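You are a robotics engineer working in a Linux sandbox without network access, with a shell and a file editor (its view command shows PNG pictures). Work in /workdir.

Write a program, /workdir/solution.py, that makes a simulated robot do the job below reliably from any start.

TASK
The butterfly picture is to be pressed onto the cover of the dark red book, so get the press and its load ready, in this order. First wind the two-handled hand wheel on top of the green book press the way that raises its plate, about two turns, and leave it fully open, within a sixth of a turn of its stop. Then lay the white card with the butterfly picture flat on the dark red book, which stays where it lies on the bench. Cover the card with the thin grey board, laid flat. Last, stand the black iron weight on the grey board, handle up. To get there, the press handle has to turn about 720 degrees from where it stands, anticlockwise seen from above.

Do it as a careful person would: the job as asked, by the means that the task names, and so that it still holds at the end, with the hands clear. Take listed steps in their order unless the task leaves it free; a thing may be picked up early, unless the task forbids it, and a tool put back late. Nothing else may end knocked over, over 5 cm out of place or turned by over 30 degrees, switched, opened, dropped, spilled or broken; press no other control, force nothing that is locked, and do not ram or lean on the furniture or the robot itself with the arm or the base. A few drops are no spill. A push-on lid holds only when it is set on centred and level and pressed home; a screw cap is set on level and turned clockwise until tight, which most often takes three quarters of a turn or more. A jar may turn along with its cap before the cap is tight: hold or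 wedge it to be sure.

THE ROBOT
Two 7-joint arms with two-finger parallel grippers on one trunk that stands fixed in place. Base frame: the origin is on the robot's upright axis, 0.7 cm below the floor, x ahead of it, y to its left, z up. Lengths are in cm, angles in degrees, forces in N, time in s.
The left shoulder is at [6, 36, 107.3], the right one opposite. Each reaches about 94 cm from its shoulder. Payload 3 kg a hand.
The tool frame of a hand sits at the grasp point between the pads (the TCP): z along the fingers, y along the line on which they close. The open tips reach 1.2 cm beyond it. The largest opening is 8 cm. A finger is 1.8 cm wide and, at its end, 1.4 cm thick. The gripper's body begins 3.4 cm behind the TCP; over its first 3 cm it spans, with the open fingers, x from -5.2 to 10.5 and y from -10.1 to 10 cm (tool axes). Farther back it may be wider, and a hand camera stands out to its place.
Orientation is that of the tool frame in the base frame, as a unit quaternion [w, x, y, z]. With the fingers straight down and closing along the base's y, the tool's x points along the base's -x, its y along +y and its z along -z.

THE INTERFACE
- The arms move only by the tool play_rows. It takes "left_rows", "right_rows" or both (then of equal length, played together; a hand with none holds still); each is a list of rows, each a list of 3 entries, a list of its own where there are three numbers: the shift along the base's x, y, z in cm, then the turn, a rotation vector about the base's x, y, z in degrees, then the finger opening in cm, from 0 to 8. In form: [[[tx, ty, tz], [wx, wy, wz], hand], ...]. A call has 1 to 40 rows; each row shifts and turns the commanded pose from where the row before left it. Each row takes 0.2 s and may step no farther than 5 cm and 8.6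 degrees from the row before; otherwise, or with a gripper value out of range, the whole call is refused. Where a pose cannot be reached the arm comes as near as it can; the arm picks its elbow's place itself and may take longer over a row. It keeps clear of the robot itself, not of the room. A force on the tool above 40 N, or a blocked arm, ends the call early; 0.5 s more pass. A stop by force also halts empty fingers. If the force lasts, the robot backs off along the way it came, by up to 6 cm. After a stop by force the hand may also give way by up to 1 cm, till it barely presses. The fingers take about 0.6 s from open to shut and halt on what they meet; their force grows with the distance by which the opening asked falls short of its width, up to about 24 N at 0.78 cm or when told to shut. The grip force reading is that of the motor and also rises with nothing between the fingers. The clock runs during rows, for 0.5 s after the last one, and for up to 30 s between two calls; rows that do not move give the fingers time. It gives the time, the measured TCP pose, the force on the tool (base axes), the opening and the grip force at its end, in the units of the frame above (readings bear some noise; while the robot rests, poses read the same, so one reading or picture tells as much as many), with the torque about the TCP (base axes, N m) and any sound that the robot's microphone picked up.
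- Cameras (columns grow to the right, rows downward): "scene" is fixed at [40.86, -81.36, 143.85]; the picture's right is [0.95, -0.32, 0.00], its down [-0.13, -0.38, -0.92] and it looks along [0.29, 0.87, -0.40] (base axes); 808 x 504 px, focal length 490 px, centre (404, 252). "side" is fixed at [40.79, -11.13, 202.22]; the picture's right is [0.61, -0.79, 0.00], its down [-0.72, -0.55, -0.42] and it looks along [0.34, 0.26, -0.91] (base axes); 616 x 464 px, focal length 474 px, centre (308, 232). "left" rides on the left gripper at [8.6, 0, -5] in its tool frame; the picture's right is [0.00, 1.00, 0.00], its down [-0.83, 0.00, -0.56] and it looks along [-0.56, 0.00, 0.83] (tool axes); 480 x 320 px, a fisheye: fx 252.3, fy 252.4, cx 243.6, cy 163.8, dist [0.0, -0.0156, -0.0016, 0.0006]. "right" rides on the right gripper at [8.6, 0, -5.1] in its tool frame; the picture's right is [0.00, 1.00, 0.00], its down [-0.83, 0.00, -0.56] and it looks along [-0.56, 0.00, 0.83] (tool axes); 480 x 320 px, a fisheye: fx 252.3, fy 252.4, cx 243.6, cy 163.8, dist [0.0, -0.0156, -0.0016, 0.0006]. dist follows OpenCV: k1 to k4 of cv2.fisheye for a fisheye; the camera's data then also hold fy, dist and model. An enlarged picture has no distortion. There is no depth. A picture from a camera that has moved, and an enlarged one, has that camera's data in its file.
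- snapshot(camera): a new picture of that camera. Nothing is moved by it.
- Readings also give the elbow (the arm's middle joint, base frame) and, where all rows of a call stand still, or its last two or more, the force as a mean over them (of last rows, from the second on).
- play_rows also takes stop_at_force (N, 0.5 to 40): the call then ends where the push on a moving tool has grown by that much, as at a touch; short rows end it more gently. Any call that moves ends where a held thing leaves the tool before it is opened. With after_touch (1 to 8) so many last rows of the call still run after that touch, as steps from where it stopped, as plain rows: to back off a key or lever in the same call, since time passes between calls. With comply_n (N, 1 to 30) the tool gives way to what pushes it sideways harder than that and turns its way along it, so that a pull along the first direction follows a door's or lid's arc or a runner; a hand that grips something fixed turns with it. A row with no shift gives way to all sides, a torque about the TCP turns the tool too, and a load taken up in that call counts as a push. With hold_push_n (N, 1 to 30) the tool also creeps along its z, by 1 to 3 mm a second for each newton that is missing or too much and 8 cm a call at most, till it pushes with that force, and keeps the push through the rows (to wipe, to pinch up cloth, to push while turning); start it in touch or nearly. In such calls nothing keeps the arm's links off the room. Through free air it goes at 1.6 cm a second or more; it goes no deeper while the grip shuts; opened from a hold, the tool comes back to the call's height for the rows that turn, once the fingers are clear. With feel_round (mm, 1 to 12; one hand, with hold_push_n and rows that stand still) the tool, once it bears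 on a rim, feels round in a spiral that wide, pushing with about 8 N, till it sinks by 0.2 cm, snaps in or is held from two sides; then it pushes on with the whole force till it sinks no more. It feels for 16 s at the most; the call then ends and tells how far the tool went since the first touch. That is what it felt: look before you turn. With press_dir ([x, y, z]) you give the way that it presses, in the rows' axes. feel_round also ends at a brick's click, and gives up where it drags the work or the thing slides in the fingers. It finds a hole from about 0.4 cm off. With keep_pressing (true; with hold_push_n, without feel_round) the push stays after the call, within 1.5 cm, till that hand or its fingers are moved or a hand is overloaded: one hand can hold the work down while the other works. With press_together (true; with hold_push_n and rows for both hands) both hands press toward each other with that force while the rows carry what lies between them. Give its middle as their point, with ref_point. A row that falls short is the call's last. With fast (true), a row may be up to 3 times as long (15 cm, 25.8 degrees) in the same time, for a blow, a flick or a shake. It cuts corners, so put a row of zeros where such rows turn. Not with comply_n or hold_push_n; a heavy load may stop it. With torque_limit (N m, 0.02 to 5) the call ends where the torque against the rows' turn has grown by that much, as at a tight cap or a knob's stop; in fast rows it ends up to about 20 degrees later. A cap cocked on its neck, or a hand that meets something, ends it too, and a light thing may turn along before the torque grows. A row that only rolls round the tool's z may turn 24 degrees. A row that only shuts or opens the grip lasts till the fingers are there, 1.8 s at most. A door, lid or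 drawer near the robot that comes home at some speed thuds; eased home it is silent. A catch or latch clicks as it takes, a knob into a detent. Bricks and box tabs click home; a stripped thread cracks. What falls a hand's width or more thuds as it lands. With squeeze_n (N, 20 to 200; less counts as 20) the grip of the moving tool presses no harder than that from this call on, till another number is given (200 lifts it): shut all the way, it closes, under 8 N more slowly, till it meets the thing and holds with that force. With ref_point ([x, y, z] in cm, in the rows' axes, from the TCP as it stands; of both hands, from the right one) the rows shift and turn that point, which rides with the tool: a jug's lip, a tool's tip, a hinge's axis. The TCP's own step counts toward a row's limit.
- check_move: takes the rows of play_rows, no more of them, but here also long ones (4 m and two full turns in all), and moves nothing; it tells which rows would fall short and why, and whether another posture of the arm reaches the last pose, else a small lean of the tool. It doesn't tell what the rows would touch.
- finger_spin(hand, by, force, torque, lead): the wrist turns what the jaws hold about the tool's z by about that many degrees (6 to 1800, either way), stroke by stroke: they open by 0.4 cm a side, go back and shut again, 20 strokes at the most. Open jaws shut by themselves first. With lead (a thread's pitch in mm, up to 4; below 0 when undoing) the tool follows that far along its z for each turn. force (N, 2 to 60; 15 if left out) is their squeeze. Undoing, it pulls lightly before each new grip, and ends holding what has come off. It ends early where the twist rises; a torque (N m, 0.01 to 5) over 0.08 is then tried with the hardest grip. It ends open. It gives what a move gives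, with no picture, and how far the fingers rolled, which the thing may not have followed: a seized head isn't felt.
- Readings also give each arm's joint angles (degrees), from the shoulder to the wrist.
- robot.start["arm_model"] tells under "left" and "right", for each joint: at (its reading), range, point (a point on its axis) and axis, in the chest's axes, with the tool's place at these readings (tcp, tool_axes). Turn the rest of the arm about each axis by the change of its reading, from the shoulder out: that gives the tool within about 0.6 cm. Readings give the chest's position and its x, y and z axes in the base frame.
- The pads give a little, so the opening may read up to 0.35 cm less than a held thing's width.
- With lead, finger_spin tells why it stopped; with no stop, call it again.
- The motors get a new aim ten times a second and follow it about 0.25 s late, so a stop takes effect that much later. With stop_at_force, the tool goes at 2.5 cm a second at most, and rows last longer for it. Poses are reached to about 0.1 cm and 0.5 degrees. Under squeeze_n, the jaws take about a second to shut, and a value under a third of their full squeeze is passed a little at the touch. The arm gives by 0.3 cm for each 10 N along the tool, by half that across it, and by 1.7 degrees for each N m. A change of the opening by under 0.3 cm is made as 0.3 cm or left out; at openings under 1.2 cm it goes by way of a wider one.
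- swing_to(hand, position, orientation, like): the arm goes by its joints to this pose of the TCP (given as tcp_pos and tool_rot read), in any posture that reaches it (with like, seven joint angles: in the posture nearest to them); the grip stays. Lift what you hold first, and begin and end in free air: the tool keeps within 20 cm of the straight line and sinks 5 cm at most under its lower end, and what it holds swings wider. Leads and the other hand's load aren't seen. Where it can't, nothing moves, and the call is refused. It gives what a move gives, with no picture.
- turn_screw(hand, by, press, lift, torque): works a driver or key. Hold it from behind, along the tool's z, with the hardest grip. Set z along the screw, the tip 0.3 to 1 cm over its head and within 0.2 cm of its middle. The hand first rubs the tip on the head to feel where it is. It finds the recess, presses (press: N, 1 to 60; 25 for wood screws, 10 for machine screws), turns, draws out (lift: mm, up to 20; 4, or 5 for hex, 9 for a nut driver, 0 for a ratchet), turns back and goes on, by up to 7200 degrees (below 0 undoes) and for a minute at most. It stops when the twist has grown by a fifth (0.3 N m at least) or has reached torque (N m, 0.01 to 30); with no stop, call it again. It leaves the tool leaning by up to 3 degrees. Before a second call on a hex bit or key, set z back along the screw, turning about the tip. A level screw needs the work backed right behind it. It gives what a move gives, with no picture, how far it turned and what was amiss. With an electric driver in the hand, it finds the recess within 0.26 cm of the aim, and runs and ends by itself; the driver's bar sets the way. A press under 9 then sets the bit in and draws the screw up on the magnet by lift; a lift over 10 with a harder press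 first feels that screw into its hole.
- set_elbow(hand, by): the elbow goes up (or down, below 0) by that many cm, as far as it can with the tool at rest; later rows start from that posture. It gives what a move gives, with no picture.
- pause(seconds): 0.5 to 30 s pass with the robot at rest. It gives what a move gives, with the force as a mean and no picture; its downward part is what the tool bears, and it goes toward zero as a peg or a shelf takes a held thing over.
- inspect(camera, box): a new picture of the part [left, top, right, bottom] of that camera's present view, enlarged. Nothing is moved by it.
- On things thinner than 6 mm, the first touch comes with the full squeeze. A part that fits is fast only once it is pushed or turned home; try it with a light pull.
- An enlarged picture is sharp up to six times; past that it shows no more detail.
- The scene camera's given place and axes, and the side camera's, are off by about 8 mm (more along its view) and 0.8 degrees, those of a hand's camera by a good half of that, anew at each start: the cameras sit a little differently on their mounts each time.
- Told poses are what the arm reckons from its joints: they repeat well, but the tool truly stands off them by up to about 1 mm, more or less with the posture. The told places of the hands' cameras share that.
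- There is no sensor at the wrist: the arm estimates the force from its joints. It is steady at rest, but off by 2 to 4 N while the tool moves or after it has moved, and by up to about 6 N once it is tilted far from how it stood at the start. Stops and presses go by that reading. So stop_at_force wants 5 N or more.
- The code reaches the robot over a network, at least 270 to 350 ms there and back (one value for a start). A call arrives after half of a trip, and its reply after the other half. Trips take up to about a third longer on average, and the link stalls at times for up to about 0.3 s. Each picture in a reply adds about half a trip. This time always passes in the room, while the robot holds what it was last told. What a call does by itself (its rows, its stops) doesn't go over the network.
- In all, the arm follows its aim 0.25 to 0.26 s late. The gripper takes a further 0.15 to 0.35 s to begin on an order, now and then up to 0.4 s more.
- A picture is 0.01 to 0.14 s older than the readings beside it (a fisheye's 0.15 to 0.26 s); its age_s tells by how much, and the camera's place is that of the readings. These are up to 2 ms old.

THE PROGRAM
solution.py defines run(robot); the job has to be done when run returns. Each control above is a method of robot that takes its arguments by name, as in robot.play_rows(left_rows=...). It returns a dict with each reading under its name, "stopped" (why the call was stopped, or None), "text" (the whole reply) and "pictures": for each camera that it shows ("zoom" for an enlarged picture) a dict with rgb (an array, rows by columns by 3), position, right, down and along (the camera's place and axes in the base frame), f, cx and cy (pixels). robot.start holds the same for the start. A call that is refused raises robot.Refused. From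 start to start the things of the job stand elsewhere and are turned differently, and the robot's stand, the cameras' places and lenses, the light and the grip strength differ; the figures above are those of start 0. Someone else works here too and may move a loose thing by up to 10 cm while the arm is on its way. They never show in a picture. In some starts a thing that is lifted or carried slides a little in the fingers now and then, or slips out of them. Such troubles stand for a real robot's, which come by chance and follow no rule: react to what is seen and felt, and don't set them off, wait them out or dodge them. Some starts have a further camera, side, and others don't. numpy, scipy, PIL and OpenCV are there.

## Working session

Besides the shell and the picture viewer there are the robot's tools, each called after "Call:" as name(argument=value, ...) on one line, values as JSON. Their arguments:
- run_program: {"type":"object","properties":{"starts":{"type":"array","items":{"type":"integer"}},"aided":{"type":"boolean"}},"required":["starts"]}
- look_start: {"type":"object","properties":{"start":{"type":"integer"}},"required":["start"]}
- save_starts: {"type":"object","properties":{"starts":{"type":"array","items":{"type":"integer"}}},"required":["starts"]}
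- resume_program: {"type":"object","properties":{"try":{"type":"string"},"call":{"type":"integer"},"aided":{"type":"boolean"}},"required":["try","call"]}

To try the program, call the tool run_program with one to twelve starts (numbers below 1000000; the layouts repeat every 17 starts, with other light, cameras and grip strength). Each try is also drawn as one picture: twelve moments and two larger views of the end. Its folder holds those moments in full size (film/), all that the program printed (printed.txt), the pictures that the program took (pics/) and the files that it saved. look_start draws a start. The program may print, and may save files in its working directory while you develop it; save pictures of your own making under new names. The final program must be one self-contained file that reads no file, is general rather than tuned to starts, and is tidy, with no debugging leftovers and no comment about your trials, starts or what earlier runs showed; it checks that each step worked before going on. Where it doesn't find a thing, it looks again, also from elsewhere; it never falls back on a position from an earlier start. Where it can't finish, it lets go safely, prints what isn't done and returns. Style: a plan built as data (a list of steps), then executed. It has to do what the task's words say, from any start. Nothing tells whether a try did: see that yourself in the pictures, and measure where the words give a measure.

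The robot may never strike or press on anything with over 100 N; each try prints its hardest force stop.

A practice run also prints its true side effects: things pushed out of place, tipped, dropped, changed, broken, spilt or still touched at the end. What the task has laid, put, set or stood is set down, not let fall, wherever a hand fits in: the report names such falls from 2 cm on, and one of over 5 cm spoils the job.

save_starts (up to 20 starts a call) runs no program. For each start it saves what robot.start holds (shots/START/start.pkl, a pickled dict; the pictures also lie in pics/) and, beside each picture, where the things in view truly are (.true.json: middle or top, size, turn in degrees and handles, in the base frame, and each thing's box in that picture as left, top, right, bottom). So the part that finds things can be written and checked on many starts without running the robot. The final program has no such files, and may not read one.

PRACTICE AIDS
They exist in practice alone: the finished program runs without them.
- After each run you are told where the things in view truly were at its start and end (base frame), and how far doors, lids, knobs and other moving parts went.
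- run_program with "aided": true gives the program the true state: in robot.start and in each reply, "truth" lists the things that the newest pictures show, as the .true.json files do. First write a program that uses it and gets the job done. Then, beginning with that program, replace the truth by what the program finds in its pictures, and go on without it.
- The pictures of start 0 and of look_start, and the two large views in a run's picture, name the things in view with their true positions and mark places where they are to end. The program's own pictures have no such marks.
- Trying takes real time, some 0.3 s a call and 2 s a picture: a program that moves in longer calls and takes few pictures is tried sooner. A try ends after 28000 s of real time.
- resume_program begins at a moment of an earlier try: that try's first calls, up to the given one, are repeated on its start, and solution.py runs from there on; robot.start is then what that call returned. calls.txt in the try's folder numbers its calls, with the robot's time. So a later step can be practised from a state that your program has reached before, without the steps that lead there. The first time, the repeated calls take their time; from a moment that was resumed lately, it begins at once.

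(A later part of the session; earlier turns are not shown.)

```bash
cd /workdir; cat src/a_head.py src/b_arm.py src/c_move.py
```

```text
"""Open the book press, then stack card, board and weight on the red book.

Lengths are in cm and angles in radians, in the robot's base frame unless noted.
"""
from contextlib import suppress
from copy import copy
from dataclasses import dataclass, replace
from functools import partial
from itertools import cycle, product

import cv2
import numpy as np
from scipy.optimize import differential_evolution
from scipy.spatial.transform import Rotation

DEG = np.pi / 180
UP = np.array([0.0, 0.0, 1.0])

# Length, width and height of the things; of the weight, its block without the handle.
SIZES = {
    "press": (24.3, 39.8, 2.6),
    "wheel": (27.0, 2.0, 2.0),
    "card": (14.8, 10.5, 0.15),
    "board": (15.5, 11.0, 0.25),
    "book": (21.8, 15.6, 3.4),
    "weight": (9.75, 4.7, 3.4),
    "pot": (8.0, 8.0, 10.0),
    "endpaper": (30.0, 21.0, 0.05),
}
BENCH_HEIGHT = 82.0         # a first guess; it is measured by sight and touch
BENCH_FRONT = 25.0          # the press is bolted down this far behind the bench's front edge
WEIGHT_BAR = 7.1            # the weight's handle, above its foot
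WHEEL_RADIUS = 13.5
WHEEL_BAR = 29.5            # the crossbar above the bench, two turns before the stop
WHEEL_LEAD = 1.0            # its rise in one turn
GRIP_TOP = 7.2              # the tops of the brass grips above the crossbar
TIP = 1.2                   # the finger tips beyond the TCP
PAD = 1.85                  # the pads' length; behind them the fingers stand apart
FINGER = 1.4                # a finger's thickness at its tip


class Trouble(Exception):
    """An attempt at a step did not work."""


class Lost(Trouble):
    """A thing was not seen from anywhere."""


# ---------------------------------------------------------------- geometry

def unit(v):
    v = np.asarray(v, float)
    return v / np.linalg.norm(v, axis=-1, keepdims=True)


def wrap(angle, period=2 * np.pi):
    return (angle + period / 2) % period - period / 2


def heading(yaw):
    return np.stack([np.cos(yaw), np.sin(yaw), 0 * yaw], -1)


def bearing(v):
    return np.arctan2(v[1], v[0])


def slope(yaw, pitch):
    """The direction that runs along yaw and falls by pitch."""
    return heading(yaw) * np.cos(pitch) - UP * np.sin(pitch)


def lattice(xs, ys, z=0.0):
    return np.stack(np.broadcast_arrays(np.asarray(xs)[:, None], ys, z), -1)


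def turning(rotvec):
    return Rotation.from_rotvec(rotvec).as_matrix()


def turn_between(a, b):
    """The rotation vector that takes orientation a to b."""
    return Rotation.from_matrix(b @ np.swapaxes(a, -1, -2)).as_rotvec()


def tool_axes(z, y):
    """The orientation with the fingers along z that closes as nearly along y as it can."""
    z = unit(z)
    y = unit(y - z * (y @ z))
    return np.stack([np.cross(y, z), y, z], 1)


def leaning(yaw, pitch):
    """The orientation that points along yaw, down by pitch, with the fingers side by side."""
    return tool_axes(slope(yaw, pitch), heading(yaw + np.pi / 2))


@dataclass
class Pose:
    """A place and orientation of the tool, with the finger opening."""
    p: np.ndarray
    R: np.ndarray
    gap: float

    def shifted(self, by):
        return replace(self, p=self.p + by)

    def opened(self, gap):
        return replace(self, gap=gap)


def subdivide(poses, step=3.0, turn=6 * DEG):
    """The poses after the first, with enough in between to keep each step short."""
    out = []
    for a, b in zip(poses, poses[1:]):
        w = turn_between(a.R, b.R)
        n = int(max(np.linalg.norm(b.p - a.p) / step, np.linalg.norm(w) / turn) + 0.999) or 1
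        out += [Pose(a.p + (b.p - a.p) * t, turning(w * t) @ a.R, a.gap + (b.gap - a.gap) * t)
                for t in np.arange(1, n + 1) / n]
    return out


@dataclass
class Box:
    """An upright box: the middle of its foot, the direction of its length, and its size."""
    foot: np.ndarray
    yaw: float
    size: tuple

    @property
    def axes(self):
        return np.array([heading(self.yaw), heading(self.yaw + np.pi / 2), UP])

    @property
    def top(self):
        return self.foot + UP * self.size[2]

    def shifted(self, by):
        return replace(self, foot=self.foot + by)

    def local(self, points):
        return (points - self.foot) @ self.axes.T

    def world(self, points):
        return self.foot + np.asarray(points, float) @ self.axes

    def distance(self, points):
        """Signed distance of points from the box."""
        half = np.array(self.size) / 2
        d = np.abs(self.local(points) - UP * half[2]) - half
        return np.linalg.norm(np.maximum(d, 0), axis=-1) + np.minimum(d.max(-1), 0)

    def hides(self, points, eye):
        """Whether the box stands between each point and the eye."""
        half = np.array(self.size) / 2
        a, b = (self.local(p) - UP * half[2] for p in (points, eye))
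        near, far = ((side * half - a) / (b - a + 1e-9) for side in (-1, 1))
        enter, leave = np.minimum(near, far).max(-1), np.maximum(near, far).min(-1)
        return (enter < leave) & (leave > 0.002) & (enter < 1)

    def outline(self, count=9):
        """Points round the top face."""
        t, one = np.linspace(-1, 1, count)[:-1], np.ones(count - 1)
        x, y = np.concatenate([t, one, -t, -one]), np.concatenate([-one, t, one, -t])
        return self.world(np.stack([x / 2, y / 2, np.ones_like(x)], 1) * self.size)

    def face(self):
        """Points all over the middle of the top face."""
        return self.world(lattice(*[np.linspace(-0.4, 0.4, 15)] * 2, 1.0) * self.size)

    def spans(self, points, rim=0.0):
        """Whether the points lie within the outline, seen from above, and not on its rim."""
        return np.all(np.abs(self.local(points)[..., :2]) < np.array(self.size[:2]) / 2 - rim, -1)

    def part(self, xs, ys, zs):
        """The box that spans these ranges in this one's frame."""
        size = tuple(float(np.ptp(r)) for r in (xs, ys, zs))
        return Box(self.world([np.mean(xs), np.mean(ys), min(zs)]), self.yaw, size)


def clearance(points, boxes):
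    return np.min([box.distance(points) for box in boxes], axis=0)


def apart(box, others):
    """The least distance between a box and the others, as seen from above."""
    def gap(a, b):
        d = np.abs(a.local(b.outline())[:, :2]) - np.array(a.size[:2]) / 2
        return (np.linalg.norm(np.maximum(d, 0), axis=1) + np.minimum(d.max(1), 0)).min()

    return min(min(gap(box, other), gap(other, box)) for other in others)


# ---------------------------------------------------------------- arms

REACH = 81.0                # from the shoulder to the back of the wrist
BEAR = 0.32                 # sent this far below a touch, the hand presses with about 6 N
PALM = np.array(
    [(x, y, -3.4) for x in (-2.0, 2.0) for y in np.linspace(-10.1, 10.1, 17)]
    + list(product((-3.2, 3.2), np.linspace(-10.3, 10.3, 7), (-6.0, -9.5)))
    + list(product((-5.2,), (-2.2, 2.2), (-5.0, -9.8)))
    + [(x, y, z) for x, z in ((10.6, -5.8), (8.2, -3.8), (7.0, -5.8)) for y in (-1.5, 1.5)])
HAND = np.concatenate([PALM[::4], [(0.0, -5.0, TIP), (0.0, 5.0, TIP)]])
MOUNT = [Box(np.array([2.0, 0.0, 68.0]), 0.0, (30.0, 100.0, 6.5)),
         Box(np.array([-6.0, 0.0, 74.0]), 0.0, (10.0, 8.0, 110.0))]


def finger_points(pose):
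    """Corners of both fingers."""
    h = pose.gap / 2
    shape = [(x, side * (h + y), z) for x in (-0.9, 0.9) for side in (-1, 1)
             for y, z in ((0, TIP), (FINGER, TIP), (2.0, -1.0), (2.7, -3.2))]
    return pose.p + np.array(shape) @ pose.R.T


def palm_points(pose):
    return pose.p + PALM @ pose.R.T


def hand_room(poses, boxes, fingers=True):
    """How near the hand comes to the boxes in any of the poses."""
    parts = (palm_points, finger_points) if fingers else (palm_points,)
    return clearance(np.concatenate([part(pose) for pose in poses for part in parts]), boxes).min()


def load_room(places, boxes):
    """How near a load comes to the boxes in any of its places."""
    return clearance(np.concatenate([place.outline() for place in places]), boxes).min()


class Chain:
    """Kinematics of one arm, for many postures at a time."""
    RADII = np.array([6.5] * 5 + [6.0] * 5 + [5.5] * 6 + [5.2, 4.8])

    def __init__(self, model, chest, chest_axes):
        A = np.array(chest_axes, float).T
        self.home = np.radians(model["at"])
        self.low, self.high = np.radians(model["range"]).T
        self.points = np.array(model["point"]) @ A.T + chest
        self.axes = unit(np.array(model["axis"]) @ A.T)
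        self.tcp = A @ model["tcp"] + chest
        self.R = Rotation.from_matrix(A @ np.array(model["tool_axes"]).T).as_matrix()
        self.cross = np.array([np.cross(np.eye(3), axis) for axis in self.axes])
        self.shoulder = self.points[1]
        self.wrist_back = (self.tcp - self.points[5]) @ self.R[:, 2]

    def may_reach(self, pose):
        """A quick test that rules out poses too far away."""
        return np.linalg.norm(pose.p - pose.R[:, 2] * self.wrist_back - self.shoulder) < REACH

    def forward(self, q):
        """The tool's places and orientations, and the joints' points and axes."""
        d = (q - self.home)[:, :, None, None]
        steps = np.eye(3) + np.sin(d) * self.cross + (1 - np.cos(d)) * (self.cross @ self.cross)
        R, t = np.tile(np.eye(3), (len(q), 1, 1)), np.zeros((len(q), 3))
        points, axes = np.empty((2, len(q), 7, 3))
        for j in range(7):
            points[:, j], axes[:, j] = R @ self.points[j] + t, R @ self.axes[j]
            R = R @ steps[:, j]
            t = points[:, j] - R @ self.points[j]
        return R @ self.tcp + t, R @ self.R, points, axes

    def solve(self, pose, q, rounds):
        """Least joint motion from q toward the pose: postures, misses and Jacobians."""
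        for done in range(rounds + 1):
            p, R, points, axes = self.forward(q)
            error = np.concatenate([(pose.p - p) / 30, turn_between(R, pose.R)], 1)
            rows = np.concatenate([np.cross(axes, p[:, None] - points) / 30, axes], 2)
            miss = 30 * np.linalg.norm(error, axis=1)
            if done == rounds or miss.max() < 0.03:
                return q, miss, rows
            damping = (1e-4 + 5e-5 * miss ** 2)[:, None, None] * np.eye(6)
            for _ in range(2):
                normal = rows.transpose(0, 2, 1) @ rows + damping
                dq = (rows @ np.linalg.solve(normal, error[..., None]))[..., 0]
                stuck = ((q <= self.low) & (dq < 0)) | ((q >= self.high) & (dq > 0))
                if not stuck.any():
                    break
                rows = rows * ~stuck[..., None]
            dq /= np.maximum(1, np.abs(dq).max(1, keepdims=True) / 0.4)
            q = np.clip(q + dq, self.low, self.high)

    def postures(self, pose, count=48):
        """Distinct postures that reach the pose."""
        q = np.random.default_rng(0).uniform(self.low, self.high, (count, 7))
        q[:, :3] = self.home[:3] + 0.5 * q[:, :3]
        q, miss, _ = self.solve(pose, q, 30)
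        q = q[miss < 0.1]
        return q[np.unique(np.round(q / 0.3), axis=0, return_index=True)[1]]

    def spheres(self, q):
        """Middles of the spheres that cover the links, and points on the hand."""
        p, R, points, axes = self.forward(q)
        shoulder, upper, elbow, wrist = (points[:, j] for j in (1, 2, 3, 4))
        back = axes[:, 4] * np.sign(np.sum(axes[:, 4] * (elbow - wrist), 1, keepdims=True))
        middles = ([shoulder + s * axes[:, 1] for s in (-6, 6)]
                   + [shoulder + t * (upper - shoulder) for t in (0.35, 0.65, 0.9)]
                   + [elbow + s * axes[:, 3] for s in (-5.5, 5.5)]
                   + [wrist + d * back for d in (36, 29, 22)]
                   + [wrist + d * back + s * axes[:, 5] for d in (12, 0) for s in (-5, 5)]
                   + [p - d * R[:, :, 2] for d in (24.5, 20, 16, 12.5)])
        return np.stack(middles, 1), p[:, None] + HAND @ R.transpose(0, 2, 1)

    def bulk(self, q):
        """The spheres of one posture, for the other arm to keep off."""
        middles, hand = self.spheres(q[None])
        return (np.concatenate([middles[0], hand[0]]),
                np.concatenate([self.RADII, np.full(len(HAND), 3.0)]))

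    def room(self, q, boxes, other, with_hand=False):
        """For each posture, the arm's distance from the boxes, itself and the other arm."""
        middles, hand = self.spheres(q)
        points = np.concatenate([middles, hand], 1)
        radii = np.concatenate([self.RADII, np.zeros(hand.shape[1])])
        count = len(radii) if with_hand else len(self.RADII)
        column = Box(self.shoulder - 34 * UP, 0.0, (15.0, 15.0, 40.0))
        apart = np.linalg.norm(points[:, :, None] - other[0], axis=-1) - other[1]
        folded = np.linalg.norm(points[:, 14:, None] - middles[:, None, :5], axis=-1) - 6.5
        return np.min([(clearance(points[:, :count], boxes) - radii[:count]).min(1),
                       (clearance(points[:, 5:], MOUNT + [column]) - radii[5:]).min(1) - 1,
                       (apart.min(2) - radii).min(1) - 3,
                       (folded.min(2) - radii[14:]).min(1) - 1], axis=0)

    def follow(self, poses, q, boxes, other):
        """Run postures along the poses as the controller does.

        Gives the ease of each (1 at best, 0 or less where it fails) and where it ends.
        """
        q, ease = q.copy(), np.ones(len(q))
        for pose in poses[:1] + subdivide(poses):
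            live = np.flatnonzero(ease > 0)
            if not len(live):
                break
            new, miss, rows = self.solve(pose, q[live], 4)
            ease[live] = np.min([
                ease[live], (0.3 - miss) / 0.1,
                np.minimum(new - self.low, self.high - new).min(1) / (15 * DEG),
                np.linalg.svd(rows, compute_uv=False)[:, -1] / 0.15,
                (40 * DEG - np.abs(new - q[live]).max(1)) / (20 * DEG),
                (self.room(new, boxes, other) - 0.3) / 4], axis=0)
            q[live] = new
        return ease, q

    def route(self, start, goal, boxes, other):
        """Postures, a short swing apart, that lead clear of the boxes from start to goal."""
        def line(a, b, step):
            return np.linspace(a, b, int(np.abs(b - a).max() / step) + 2)[1:]

        middle = (start + goal) / 2
        spread = np.linspace(0, 1.2, 300)[:, None] * np.random.default_rng(0).normal(size=(300, 7))
        need = min(6.0, self.room(np.array([start, goal]), boxes, other, True).min() - 0.5)
        for via in np.clip(middle + spread, self.low + 0.1, self.high - 0.1):
            path = np.concatenate([line(start, via, 0.06), line(via, goal, 0.06)])
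            if self.room(path, boxes, other, True).min() > need:
                if np.allclose(via, middle):
                    return line(start, goal, 1.0)
                return np.concatenate([line(start, via, 1.0), line(via, goal, 1.0)])
        raise Trouble("no clear way for the arm")


class Arm:
    """One arm of the robot, as last read."""

    def __init__(self, robot, name):
        start = robot.start
        self.robot, self.name, self.gap, self.loaded = robot, name, 8.0, False
        self.chain = Chain(start["arm_model"][name], np.array(start["chest position"]),
                           start["chest axes"])
        self.read(start)

    def read(self, reply):
        w, x, y, z = reply[f"{self.name}_tool_rot"]
        self.pose = Pose(np.array(reply[f"{self.name}_tcp_pos"], float),
                         Rotation.from_quat([x, y, z, w]).as_matrix(), self.gap)
        self.q = np.radians(reply[f"{self.name}_joint angles"])
        self.width = reply[f"{self.name}_width"]
        self.squeeze = reply[f"{self.name}_gripper_force"]
        self.force = np.array(reply.get(f"{self.name}_mean force",
                                        reply[f"{self.name}_wrist_force"]))

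    def move(self, *poses, step=3.5, turn=6 * DEG, **options):
        """Play rows through the poses. True if a touch that was asked for ended them."""
        path = [self.pose] + subdivide([self.pose, *poses], step, turn)
        rows = [[(b.p - a.p).tolist(), np.degrees(turn_between(a.R, b.R)).tolist(),
                 float(np.clip(b.gap, 0, 8))] for a, b in zip(path, path[1:])]
        for first in range(0, len(rows), 40):
            part = rows[first:first + 40]
            reply = self.robot.play_rows(**{f"{self.name}_rows": part}, **options)
            self.gap = part[-1][2]
            self.read(reply)
            if reply["stopped"]:
                if "as was asked" in reply["stopped"]:
                    return True
                raise Trouble(reply["stopped"])
        if np.linalg.norm(self.pose.p - poses[-1].p) > 1.5:
            raise Trouble(f"the {self.name} hand fell short of its aim")
        return False

    def creep(self, *poses):
        """Move slowly where nothing should be met."""
        if self.move(*poses, step=1.0, turn=3 * DEG, stop_at_force=14):
            raise Trouble(f"the {self.name} hand has met something")

    def lower(self, depth):
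        """Sink slowly, by at most this much. True if the hand then bears on something."""
        goal = self.pose.shifted(-depth * UP)
        for _ in range(6):
            if not self.move(goal, step=0.15, stop_at_force=7):
                break
            touch = self.pose
            self.move(touch.shifted(-BEAR * UP), step=0.15)
            if touch.p[2] - self.pose.p[2] < BEAR / 2:
                return True
        return False

    def holds(self):
        """Whether something is between the pads, or hangs from them."""
        return self.width > 0.04 and self.squeeze > 5 or self.force[2] < -7

    def set_gap(self, gap):
        self.gap = self.pose.gap = min(gap, 8.0)
        self.move(self.pose, self.pose, self.pose)

    def settle(self):
        """The force on the tool at rest."""
        self.read(self.robot.pause(seconds=0.5))
        return self.force

    def swing(self, q):
        """Go by the joints to a posture."""
        p, R, _, _ = self.chain.forward(q[None])
        x, y, z, w = Rotation.from_matrix(R[0]).as_quat().tolist()
        try:
            reply = self.robot.swing_to(hand=self.name, position=p[0].tolist(),
                                        orientation=[w, x, y, z], like=np.degrees(q).tolist())
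        except self.robot.Refused as refusal:
            raise Trouble(f"no swing: {refusal}") from None
        self.read(reply)
        if reply["stopped"]:
            raise Trouble(reply["stopped"])
```

```bash
cd /workdir; cat src/e_scene.py src/e_sight.py
```

```text
# ---------------------------------------------------------------- what stands where

# The room and the press as ranges along, across and above the press; "along" leads away
# from the robot. The ranges of FURNITURE count from the bench's front edge instead.
FURNITURE = [((0, 55), (-150, 27), (-80, 0)), ((-6.0, 0), (-150, 14), (-20, -4.3)),
             ((-10, 0), (-150, -7), (-14, -9)), ((-200, 65), (28, 40), (-80, 150)),
             ((55, 65), (-200, 40), (-80, 150))]
PRESS = [((-12.5, 12.5), (-20.5, 20.5), (0, 3.5)), ((-12, 12), (-15.5, 15.5), (0, 12)),
         ((-3, 3), (-20, 20), (0, 25))]
LOOSE = ("book", "card", "board", "weight")
LEVELS = dict(zip(LOOSE, np.cumsum([0] + [SIZES[name][2] for name in LOOSE])))     # when stacked


class Scene:
    """Places of the things and errors of the hand cameras, kept in one Kalman filter."""
    SPREADS = {"left": [0.45] * 3 + [0.45 * DEG] * 3, "right": [0.45] * 3 + [0.45 * DEG] * 3,
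               "shake": [0.05] * 3 + [0.08 * DEG] * 3,
               "height": [1.5], "press": [2.0, 2.0, 6 * DEG],
               "wheel": [0.7, 8 * DEG], **{name: [1.5, 1.5, 8 * DEG] for name in LOOSE}}

    def __init__(self):
        ends = np.cumsum([len(spread) for spread in self.SPREADS.values()])
        self.slot = {name: slice(end - len(spread), end)
                     for (name, spread), end in zip(self.SPREADS.items(), ends)}
        self.mean = np.zeros(ends[-1])
        self.cov = np.diag(np.concatenate(list(self.SPREADS.values())) ** 2)
        self.mean[self.slot["height"]] = BENCH_HEIGHT
        self.mean[self.slot["wheel"]] = WHEEL_BAR, 0.0
        self.level = {}         # for each thing found so far, its foot above the bench
        self.clutter = []       # other things on the bench
        self.wood = {}          # the bench's colour in each camera

    def copy(self):
        twin = copy(self)
        twin.mean, twin.cov, twin.level = self.mean.copy(), self.cov.copy(), dict(self.level)
        return twin

    def value(self, name, mean=None):
        return (self.mean if mean is None else mean)[self.slot[name]]

    def box(self, name, mean=None):
        height = self.value("height", mean)[0]
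        if name == "wheel":
            rise, yaw = self.value("wheel", mean)
            return Box(np.append(self.value("press", mean)[:2], height + rise), yaw, SIZES[name])
        x, y, yaw = self.value(name, mean)
        return Box(np.array([x, y, height + self.level[name]]), yaw, SIZES[name])

    @property
    def bench(self):
        """The frame at the bench's front edge, before the press."""
        press = self.box("press")
        return Box(press.world([-BENCH_FRONT, 0, 0]), press.yaw, (0, 0, 0))

    def obstacles(self, *but):
        bench, press = self.bench, self.box("press")
        width = 2.5 if "wheel" in self.level else 15
        boxes = {"wheel": self.box("wheel").part((-15, 15), (-width, width), (-4, GRIP_TOP + 0.5))}
        if "book" in self.level:
            boxes["book"] = self.box("book")
        if "weight" in self.level:
            boxes["weight"] = self.box("weight").part((-5, 5), (-2.5, 2.5), (0, WEIGHT_BAR + 0.6))
        return ([bench.part(*ranges) for ranges in FURNITURE[("bench" in but):]]
                + [press.part(*ranges) for ranges in PRESS] + self.clutter
                + [box for name, box in boxes.items() if name not in but])

    def on_bench(self, *but):
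        """The obstacles that stand on the bench itself."""
        return [box for box in self.obstacles(*but) if abs(box.foot[2] - self.bench.foot[2]) < 0.5]

    def allows(self, name, box):
        """Whether a thing can lie flat in this place: well on the book, or beside it."""
        if name not in LOOSE[1:] or "book" not in self.level:
            return True
        book = self.box("book")
        return book.spans(box.foot) if self.level[name] else apart(box, [book]) > -0.6

    def reset(self, name, values, level=0.0):
        """Start afresh on a thing that is about at these values."""
        slot = self.slot[name]
        self.mean[slot], self.level[name] = values, level
        self.cov[slot, :] = self.cov[:, slot] = 0
        self.cov[slot, slot] = np.diag(np.square(self.SPREADS[name]))

    def expect(self, name, box, level):
        """The robot has moved a thing to about this place."""
        self.reset(name, [*box.foot[:2], box.yaw], level)

    def carry_along(self, before):
        """The book has been moved from this place, with all that lies on it."""
        book = self.box("book")
        for name in filter(self.level.get, LOOSE):
            box = self.box(name)
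            foot, yaw = book.world(before.local(box.foot)), box.yaw + book.yaw - before.yaw
            self.expect(name, Box(foot, yaw, box.size), self.level[name])

    def turn_wheel(self, angle):
        slot = self.slot["wheel"]
        self.mean[slot] += [WHEEL_LEAD * angle / (2 * np.pi), angle]
        self.cov[slot, slot] += np.diag([0.01, 1.5 * DEG]) ** 2

    def touched(self, name, height):
        """The finger tips have met a thing's top at this height."""
        column = self.cov[:, self.slot["height"].start].copy()
        gain = column / (column[self.slot["height"].start] + 0.12 ** 2)
        self.mean += gain * (height - self.box(name).top[2])
        self.cov -= np.outer(gain, column)


# ---------------------------------------------------------------- sight

# By how much a thing's lightness, warmth and redness differ from those of the bench's wood.
COLOURS = {
    "press": ((-9, -0.45), (-9, -0.2), (-9, 0.03)),
    "wheel": ((-2.0, 0.7), (0.28, 9), (-9, -0.12)),
    "book": ((-9, 0.5), (-0.6, 9), (0.33, 9)),
    "card": ((-2.0, 9), (-9, -0.25), (-0.25, 0.4)),
    "board": ((-3.0, 0.75), (-0.85, -0.22), (-0.15, 0.4)),
    "weight": ((-9, -0.1), (-0.9, -0.1), (-0.25, 0.42)),
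    "pot": ((-9, -0.5), (-0.9, -0.1), (-0.25, 0.42)),
    "endpaper": ((0.45, 9), (-0.7, -0.1), (-0.25, 0.2)),
}
# What sets a solid thing off most from its surroundings.
MARKS = {"press": (-0.5, -1.2, 0), "weight": (-0.6, -1.0, 0), "wheel": (0, 1, 0), "book": (0, 0, 1)}
TRUST = {"press": 0.1, "weight": 0.08, "book": 0.3}     # bevels and shadows blur their outlines
LABEL = ((-6.8, 6.8), (-5.4, 5.4))      # where the book's pale label may be
HANDLE = [(-3.4, 0, 3.4), (-3.4, 0, WEIGHT_BAR), (3.4, 0, WEIGHT_BAR), (3.4, 0, 3.4)]
PROFILE = np.arange(-48.0, 49.0)        # pixels across an edge, from the inside out


def tints(rgb):
    """Lightness, warmth and redness, on a logarithmic scale."""
    return np.log(rgb + 4) @ np.array([[1 / 3] * 3, [1, 0, -1], [1, -2, 1]], np.float32).T


def likeness(name, tint):
    """From 0 to 1, how well tints suit a thing."""
    low, high = np.array(COLOURS[name], np.float32).T
    return np.clip(0.5 + np.minimum(tint - low, high - tint).min(-1) / 0.1, 0, 1)


def sample(image, pixels):
    flat = pixels.reshape(len(pixels), -1, 2).astype(np.float32)
    values = cv2.remap(image, flat, None, cv2.INTER_LINEAR)
    return values.reshape(pixels.shape[:-1] + image.shape[2:])


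def contour(name, box, eye):
    """Points on a thing's outline as the eye sees it, and the outline's anticlockwise direction.

    Both are in the thing's frame.
    """
    eye, rows = box.local(eye), []
    if name == "wheel":
        for grip in np.outer([-1, 1], [WHEEL_RADIUS, 0, 0]):
            left = unit(np.cross(UP, grip - eye))
            rows += [(grip + UP * height + side * 1.18 * left, -side * UP)
                     for side in (-1, 1) for height in np.linspace(3.3, 5.7, 5)]
            rows += [(grip + UP * GRIP_TOP + x * left, left) for x in (-0.2, 0, 0.2)]
        return np.array(rows).transpose(1, 0, 2)
    for quarter in (2,) if name == "press" else range(4):
        out, along = heading(np.array([quarter, quarter + 1]) * np.pi / 2)
        depth, length = box.size[quarter % 2] / 2, box.size[1 - quarter % 2] / 2
        facing = eye @ out > depth
        if not (name == "book" and eye @ out > depth + 0.05 * eye[2]):      # spine or pages
            rows += [(out * depth + along * length * t + UP * box.size[2] * (not facing), along)
                     for t in np.linspace(-0.87, 0.87, 12)]
    return np.array(rows).transpose(1, 0, 2)


class View:
    """A picture from a hand's fisheye camera."""

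    def __init__(self, scene, arm, picture):
        self.scene, self.camera, self.lens = scene, arm.name, picture
        self.eye = np.array(picture["position"], float)
        self.axes = np.array([picture[key] for key in ("right", "down", "along")], float)
        self.rgb = cv2.GaussianBlur(picture["rgb"].astype(np.float32), (0, 0), 0.7)
        self.free = self.free_pixels(arm.pose.opened(arm.width))
        self.wood = scene.wood.setdefault(self.camera, self.wood_tint())

    def free_pixels(self, pose):
        """1 where the picture shows the room, 0 on the fingers and beyond the lens's circle."""
        free, lens = np.zeros(self.rgb.shape[:2], np.float32), self.lens
        cv2.circle(free, (int(lens["cx"]), int(lens["cy"])), int(lens["f"]), 1, -1)
        for side in (-1, 1):
            shape = [(x, side * (pose.gap / 2 + y), z) for x in (-1.1, 1.1)
                     for y, z in ((0, TIP), (FINGER, TIP), (0, -1.5), (4.0, -4.0), (0.5, -4.0))]
            hull = cv2.convexHull(self.pixels(pose.p + np.array(shape) @ pose.R.T).astype(np.int32))
            cv2.fillConvexPoly(free, hull, 0)
            cv2.polylines(free, [hull], True, 0, 30)
        return free

    def wood_tint(self):
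        """The usual tint of what is warmer than most of the picture."""
        seen = tints(self.rgb[self.free > 0])
        light, warm, red = (seen - np.median(seen, axis=0)).T
        plain = (abs(light) < 0.6) & (abs(red) < 0.35)
        return np.median(seen[plain & (warm >= min(0.2, warm[plain].max()))], axis=0)

    def pixels(self, points, mean=None):
        """Where points appear, given the camera's errors."""
        lens, error = self.lens, self.scene.value(self.camera, mean) + self.scene.value("shake", mean)
        d = ((points - self.eye) @ self.axes.T - error[:3]) @ turning(error[3:])
        r = np.hypot(d[..., :1], d[..., 1:2]) + 1e-9
        angle = np.minimum(np.arctan2(r, d[..., 2:]), 1.6)
        angle = angle * np.polyval([*lens["dist"][::-1], 1], angle ** 2)
        return d[..., :2] / r * angle * [lens["f"], lens["fy"]] + [lens["cx"], lens["cy"]]

    def tint(self, points):
        return tints(sample(self.rgb, self.pixels(points))) - self.wood

    def shows(self, points, covers=()):
        shown = sample(self.free, self.pixels(points)) > 0.99
        for box in covers:
            shown[shown] = ~box.hides(points[shown], self.eye)
        return shown

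    def edges(self, name, points, directions, mean, reach):
        """Where the thing ends near each point: the pixel, the edge's normal, whether found."""
        def ahead(values, by):
            return np.roll(values, -by, axis=1)

        at = self.pixels(points, mean)
        along = self.pixels(points + 0.3 * directions, mean) - at
        normal = unit(along @ [[0, 1], [-1, 0]])
        strip = (at[:, None, None] + PROFILE[:, None, None] * normal[:, None, None]
                 + np.linspace(-1, 1, 5)[:, None] * along[:, None, None])
        rgb, free = sample(self.rgb, strip).mean(2), sample(self.free, strip).min(2) > 0.99
        tint, rise = tints(rgb) - self.wood, np.linalg.norm(ahead(rgb, 1) - ahead(rgb, -1), axis=2)
        limit = reach * self.lens["f"] / np.linalg.norm(points - self.eye, axis=1, keepdims=True)
        good = ((rise >= ahead(rise, -1)) & (rise > ahead(rise, 1)) & ahead(free, -3)
                & ahead(free, 3) & (np.abs(PROFILE) < np.minimum(limit + 1.2, 44)))
        if name in MARKS:       # the strongest step down in its mark
            inner, outer = (ahead(tint @ MARKS[name], by) for by in (-3, 3))
            good &= (inner > 0.25) & (inner - outer > 0.17)
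            best = (rise * (inner - outer) * good).argmax(1)
        else:                   # the first step out of a sheet's colour
            good &= ahead(likeness(name, tint), -3) > 0.5
            good &= np.linalg.norm(ahead(tint, 2) - ahead(tint, -2), axis=2) > 0.14
            best = good.argmax(1)
        a, b, c = (rise[np.arange(len(at)), best + k] for k in (-1, 0, 1))
        offset = PROFILE[best] + np.clip((c - a) / (4 * b - 2 * a - 2 * c + 1e-3), -0.5, 0.5)
        return at + offset[:, None] * normal, normal, good.any(1)


class Sight(View):
    """Finds the things in a picture and tells the scene where they are."""
    CELL = 0.5

    def observe(self, subject):
        """Look for the subject and for what lies well in view; gives the names of those seen."""
        scene, seen = self.scene, set()
        scene.reset("shake", 0.0)
        for name in ("press", "wheel", "book", "weight", "board", "card"):
            handy = name in LOOSE and (name not in scene.level or self.overlooks(scene.box(name)))
            if name == "card" and scene.level.get("card") and scene.level.get("board"):
                if handy and "board" in seen:
                    self.check_cover()
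            elif (name == subject or handy) and self.spot(name):
                seen.add(name)
            if "press" not in scene.level:
                break
        return seen

    def overlooks(self, box):
        """Whether the camera looks down on a box steeply enough to know it for sure."""
        return unit(self.eye - box.top)[2] > 0.6

    def note_clutter(self):
        """Record the other things on the bench that the hands and loads should keep off."""
        scene = self.scene
        for name, least in (("pot", 0.45), ("endpaper", 0.75)):
            for _, box in self.search(name, 0.0, least):
                known = [scene.box(other) for other in ("press",) + LOOSE if other in scene.level]
                if "weight" in scene.level and clearance(box.foot, known + scene.clutter) > 2:
                    scene.clutter.append(box)

    def board_lightness(self):
        return np.percentile(self.tint(self.scene.box("board").face())[..., 0], 85)

    def check_cover(self):
        """Place the covered card by what shows of it, or fails to show, beside the board."""
        def fit(place):
            return evidence[place.spans(points)].sum() - 3 * np.linalg.norm(place.face() - board.face(), axis=-1).mean()

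        scene = self.scene
        book, card, board = map(scene.box, LOOSE[:3])
        points = board.world(lattice(np.arange(-13, 13, 0.25), np.arange(-11, 11, 0.25)))
        covers = self.covers("card", LEVELS["card"]) + [book.part(*LABEL, (0, LEVELS["weight"]))]
        points = points[book.spans(points, 0.2) & self.shows(points, covers)]
        if not len(points):
            return
        tint = self.tint(points)
        white = likeness("card", tint) * (tint[:, 0] > self.board_lightness() + 0.15)
        evidence = white - likeness("book", tint)
        steps = np.arange(-4, 4.1, 0.4)
        best = max((Box(board.world([x, y, 0]), board.yaw + turn * DEG, card.size)
                    for x, y, turn in product(steps, steps, range(-9, 10, 3))), key=fit)
        if fit(best) > fit(replace(card, yaw=board.yaw + wrap(card.yaw - board.yaw, np.pi))) + 16:
            scene.expect("card", best, LEVELS["card"])

    def covers(self, name, level):
        """What may hide a thing at this level, or be mistaken for it."""
        scene, margin = self.scene, 0.3 if name in LOOSE else 3.0
        if "press" not in scene.level:
            return []
        boxes = [scene.box("press").part(*ranges) for ranges in PRESS[(name == "press"):]]
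        for other in set(LOOSE) & set(scene.level) - {name}:
            box = scene.box(other)
            if scene.level[other] > level or box.size[2] > level + 1:
                boxes.append(replace(box, size=np.add(box.size, [margin, margin, 0])))
        return boxes + [box for box in scene.clutter if box.size[2] > 1]

    def guesses(self, name):
        """Where a thing may be: values, level, leeway, and the share of its outline to be found."""
        scene = self.scene
        old = scene.box(name) if name in scene.level else None
        leeway, share = (1.3, 0.2) if name in LOOSE else (3.0, 0.6)
        if old:
            for reach in (0.35, leeway):
                yield scene.value(name).copy(), scene.level[name], reach, share
            shown = self.shows(old.outline(), self.covers(name, scene.level[name]))
            if name == "press" or shown.mean() < 0.6:
                return
        if name == "wheel":
            yield self.wheel_guess(), 0.0, leeway, 0.6
            return
        levels = {0.0, LEVELS.get(name, 0.0) * ("book" in scene.level)}
        found = [(*match, level) for level in levels for match in self.search(name, level, 0.35)]
        for _, box, level in sorted(found, key=lambda match: -match[0]):
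            if self.overlooks(box) or name == "press":
                yaw = old.yaw + wrap(box.yaw - old.yaw, np.pi) if old else box.yaw
                yield [*box.foot[:2], yaw], level, leeway, 0.7 if name == "weight" else 0.6

    def wheel_guess(self):
        """The wheel's rise, and the bearing at which most brass lies on its two grips."""
        wheel = self.scene.box("wheel")
        yaws = wheel.yaw + np.arange(-90, 90) * DEG
        radii = WHEEL_RADIUS + np.arange(-2.0, 2.1, 0.5)[:, None]
        grips = (wheel.foot + np.outer(np.arange(GRIP_TOP), UP)[:, None]
                 + np.concatenate([radii, -radii]) * heading(yaws[:, None, None]))
        brass = likeness("wheel", self.tint(grips)).sum((1, 2))
        return self.scene.value("wheel")[0], yaws[brass.argmax()]

    def evidence(self, name, points, level):
        """From -1 to 1, whether the picture shows the thing at the points; 0 where it can't."""
        tint = self.tint(points)
        if name == "weight" and self.scene.level.get("board"):      # there only darkness tells
            on_board = self.scene.box("board").hides(3 * points - 2 * self.eye, self.eye)
            tint[on_board, 0] -= self.board_lightness() - 0.3
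        return (2 * likeness(name, tint) - 1) * self.shows(points, self.covers(name, level))

    def search(self, name, level, least):
        """The best matches of a thing's shape in a view from above, each as score and box."""
        scene, size = self.scene, np.array(SIZES[name])
        if name == "press":
            frame, ranges = Box(UP * scene.value("height"), 0.0, size), ((20, 120), (-90, 110))
        else:
            frame, ranges = scene.bench, ((0, 55), (-95, 27))
        height = size[2] if name == "book" else min(size[2], 3.0) / 2
        points = frame.world(lattice(*(np.arange(*r, self.CELL) for r in ranges), level + height))
        evidence = self.evidence(name, points, level)
        if np.sum(evidence > 0) * self.CELL ** 2 < 0.2 * size[0] * size[1]:
            return []
        count = int(np.hypot(*size[:2] / 2 + 2) / self.CELL)
        cells = lattice(*[np.arange(-count, count + 1) * self.CELL] * 2)
        yaws, scores = np.arange(-90, 90, 5) * DEG, []
        for yaw in yaws:
            local = Box(np.zeros(3), yaw, size).local(cells)
            outside = (np.abs(local) - size / 2)[..., :2].max(-1)
            rim = (outside > 0) & (outside < 2) & ((local[..., 0] < 0) | (name != "press"))
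            kernel = 0.6 * (outside < 0) / np.sum(outside < 0) - 0.4 * rim / rim.sum()
            scores.append(cv2.filter2D(evidence, -1, kernel, borderType=cv2.BORDER_CONSTANT))
        best, turn = np.max(scores, axis=0), frame.yaw + yaws[np.argmax(scores, axis=0)]
        if level:
            best *= scene.box("book").spans(points)
        found = []
        while best.max() > least and len(found) < 3:
            peak = np.unravel_index(best.argmax(), best.shape)
            found.append((best[peak], Box(points[peak] - UP * height, turn[peak], SIZES[name])))
            best[np.linalg.norm(points - points[peak], axis=-1) < size[1] / 2] = 0
        return found

    def spot(self, name):
        """Find a thing by its edges, where it was or else anywhere. True if it is seen."""
        scene = self.scene
        for values, level, leeway, share in self.guesses(name):
            trial = scene.copy()
            trial.reset(name, values, level)
            misses = self.trace(trial, name, leeway, share)
            if misses:
                moved = scene.level.get(name) != level or absorb(scene, misses)[2] > 30
                mean, cov, _ = absorb(trial if moved else scene, misses, TRUST.get(name, 1.0))
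                before = scene.box(name) if name in scene.level else None
                scene.mean, scene.cov, scene.level[name] = mean, cov, level
                if name == "book" and moved and before:
                    scene.carry_along(before)
                return True
        return False

    def trace(self, scene, name, leeway, share):
        """Fit a thing's outline to the edges. Gives their misses as a function of the state."""
        def misses(state):
            off = self.pixels(scene.box(name, state).world(local), state) - pixel
            return (np.sum(off * normal, axis=1) * scale / np.hypot(0.15, 0.9 * scale))[found]

        mean, covers = scene.mean, self.covers(name, scene.level[name])
        for reach in [r for r in (3.0, 2.0, 1.3, 0.7, 0.35, 0.15) if r <= leeway]:
            box = scene.box(name, mean)
            local, directions = contour(name, box, self.eye)
            points = box.world(local)
            scale = np.linalg.norm(points - self.eye, axis=1) / self.lens["f"]
            shown = self.shows(points, covers)
            pixel, normal, found = self.edges(name, points, directions @ box.axes, mean, reach)
            found &= shown
            if found.mean() < share / 2:
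                return None
            mean = absorb(scene, misses, state=mean, robust=True)[0]
        # Over the floor, in deep shade and at a shaded foot, an edge need not show.
        due = found | (shown & (scene.bench.local(points)[:, 0] > 0) & (self.tint(points)[:, 0] > -1.5)
                       & ((local[:, 2] > 0) | (name != "weight")))
        lengthwise = np.abs(directions[:, 0]) > 0.5
        fits = found.mean() >= share and all(found[sides].sum() >= 0.6 * due[sides].sum() - 1
                                             for sides in (lengthwise, ~lengthwise))
        box = scene.box(name, mean)
        return misses if fits and scene.allows(name, box) and self.has_face(name, box, covers) else None

    def has_face(self, name, box, covers):
        """Whether the top of a box looks like the thing; of the sheets, the card has a picture."""
        tint = self.tint(box.face())[self.shows(box.face(), covers)]
        if name == "wheel" or len(tint) < 50:
            return name in MARKS
        patterned = np.ptp(np.percentile(tint[:, 1], [10, 90])) > 0.28
        return likeness(name, tint).mean() > 0.4 and (name in MARKS or patterned == (name == "card"))


def fit_weight(scene, sights, near):
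    """Foot and axes of a weight that may lie anyhow near a point, from its silhouettes."""
    def placed(values):
        axes = Rotation.from_euler("ZYX", values[2:]).as_matrix().T
        middle = near + np.append(values[:2], 0)
        floor = book.foot[2] + LEVELS["weight"] * book.spans(middle)
        foot = middle - axes[2] * size[2] / 2
        return np.append(foot[:2], floor - (shape @ axes)[:, 2].min()), axes

    def misfit(values):
        foot, axes = placed(values)
        points, total = foot + shape @ axes, 0.0
        for sight, evidence in zip(sights, maps):
            rays = points - sight.eye
            shadow = sight.eye + rays * (near - sight.eye)[2] / rays[:, 2:]
            cells = np.round((shadow - plane[0, 0])[:, 1::-1] / cell * 16).astype(np.int32)
            mask = np.zeros(evidence.shape, np.uint8)
            cv2.fillConvexPoly(mask, cv2.convexHull(cells[:8]), 1, shift=4)
            cv2.polylines(mask, [cells[8:]], False, 1, int(1 / cell), shift=4)
            total -= evidence[mask > 0].sum()
        return total

    book, size, cell = scene.box("book"), SIZES["weight"], 0.25
    shape = np.concatenate([np.array(list(product((-0.5, 0.5), (-0.5, 0.5), (0, 1)))) * size, HANDLE])
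    plane = near + lattice(*[np.arange(-22, 22, cell)] * 2)
    maps = [sight.evidence("weight", plane, LEVELS["weight"]) for sight in sights]
    limits = np.outer([10, 10, 180 * DEG, 70 * DEG, 90 * DEG], [-1, 1])
    best = differential_evolution(misfit, limits, strategy="rand1bin", maxiter=200, popsize=12,
                                  recombination=0.9, polish=False, seed=0)
    if -best.fun * cell ** 2 < 0.5 * size[0] * size[1] * len(sights):
        raise Lost("the weight is not to be seen")
    return placed(best.x)


def absorb(scene, misses, trust=1.0, state=None, robust=False):
    """The scene's mean and covariance after a measurement, and how unlikely that change was."""
    state = scene.mean if state is None else state
    for _ in range(2):
        miss = misses(state)
        slopes = np.array([misses(state + step) - miss for step in 1e-4 * np.eye(len(state))]).T / 1e-4
        miss, weight = miss + slopes @ (scene.mean - state), np.full(len(miss), trust)
        for _ in range(8 if robust else 1):
            spread = slopes @ scene.cov @ slopes.T + np.diag(1 / weight)
            pull = -slopes.T @ np.linalg.solve(spread, miss)
            weight = 1 / (1 + (2 * (miss + slopes @ scene.cov @ pull)) ** 2)
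        state = scene.mean + scene.cov @ pull
    shared = slopes @ scene.cov
    return state, scene.cov - shared.T @ np.linalg.solve(spread, shared), pull @ scene.cov @ pull
```

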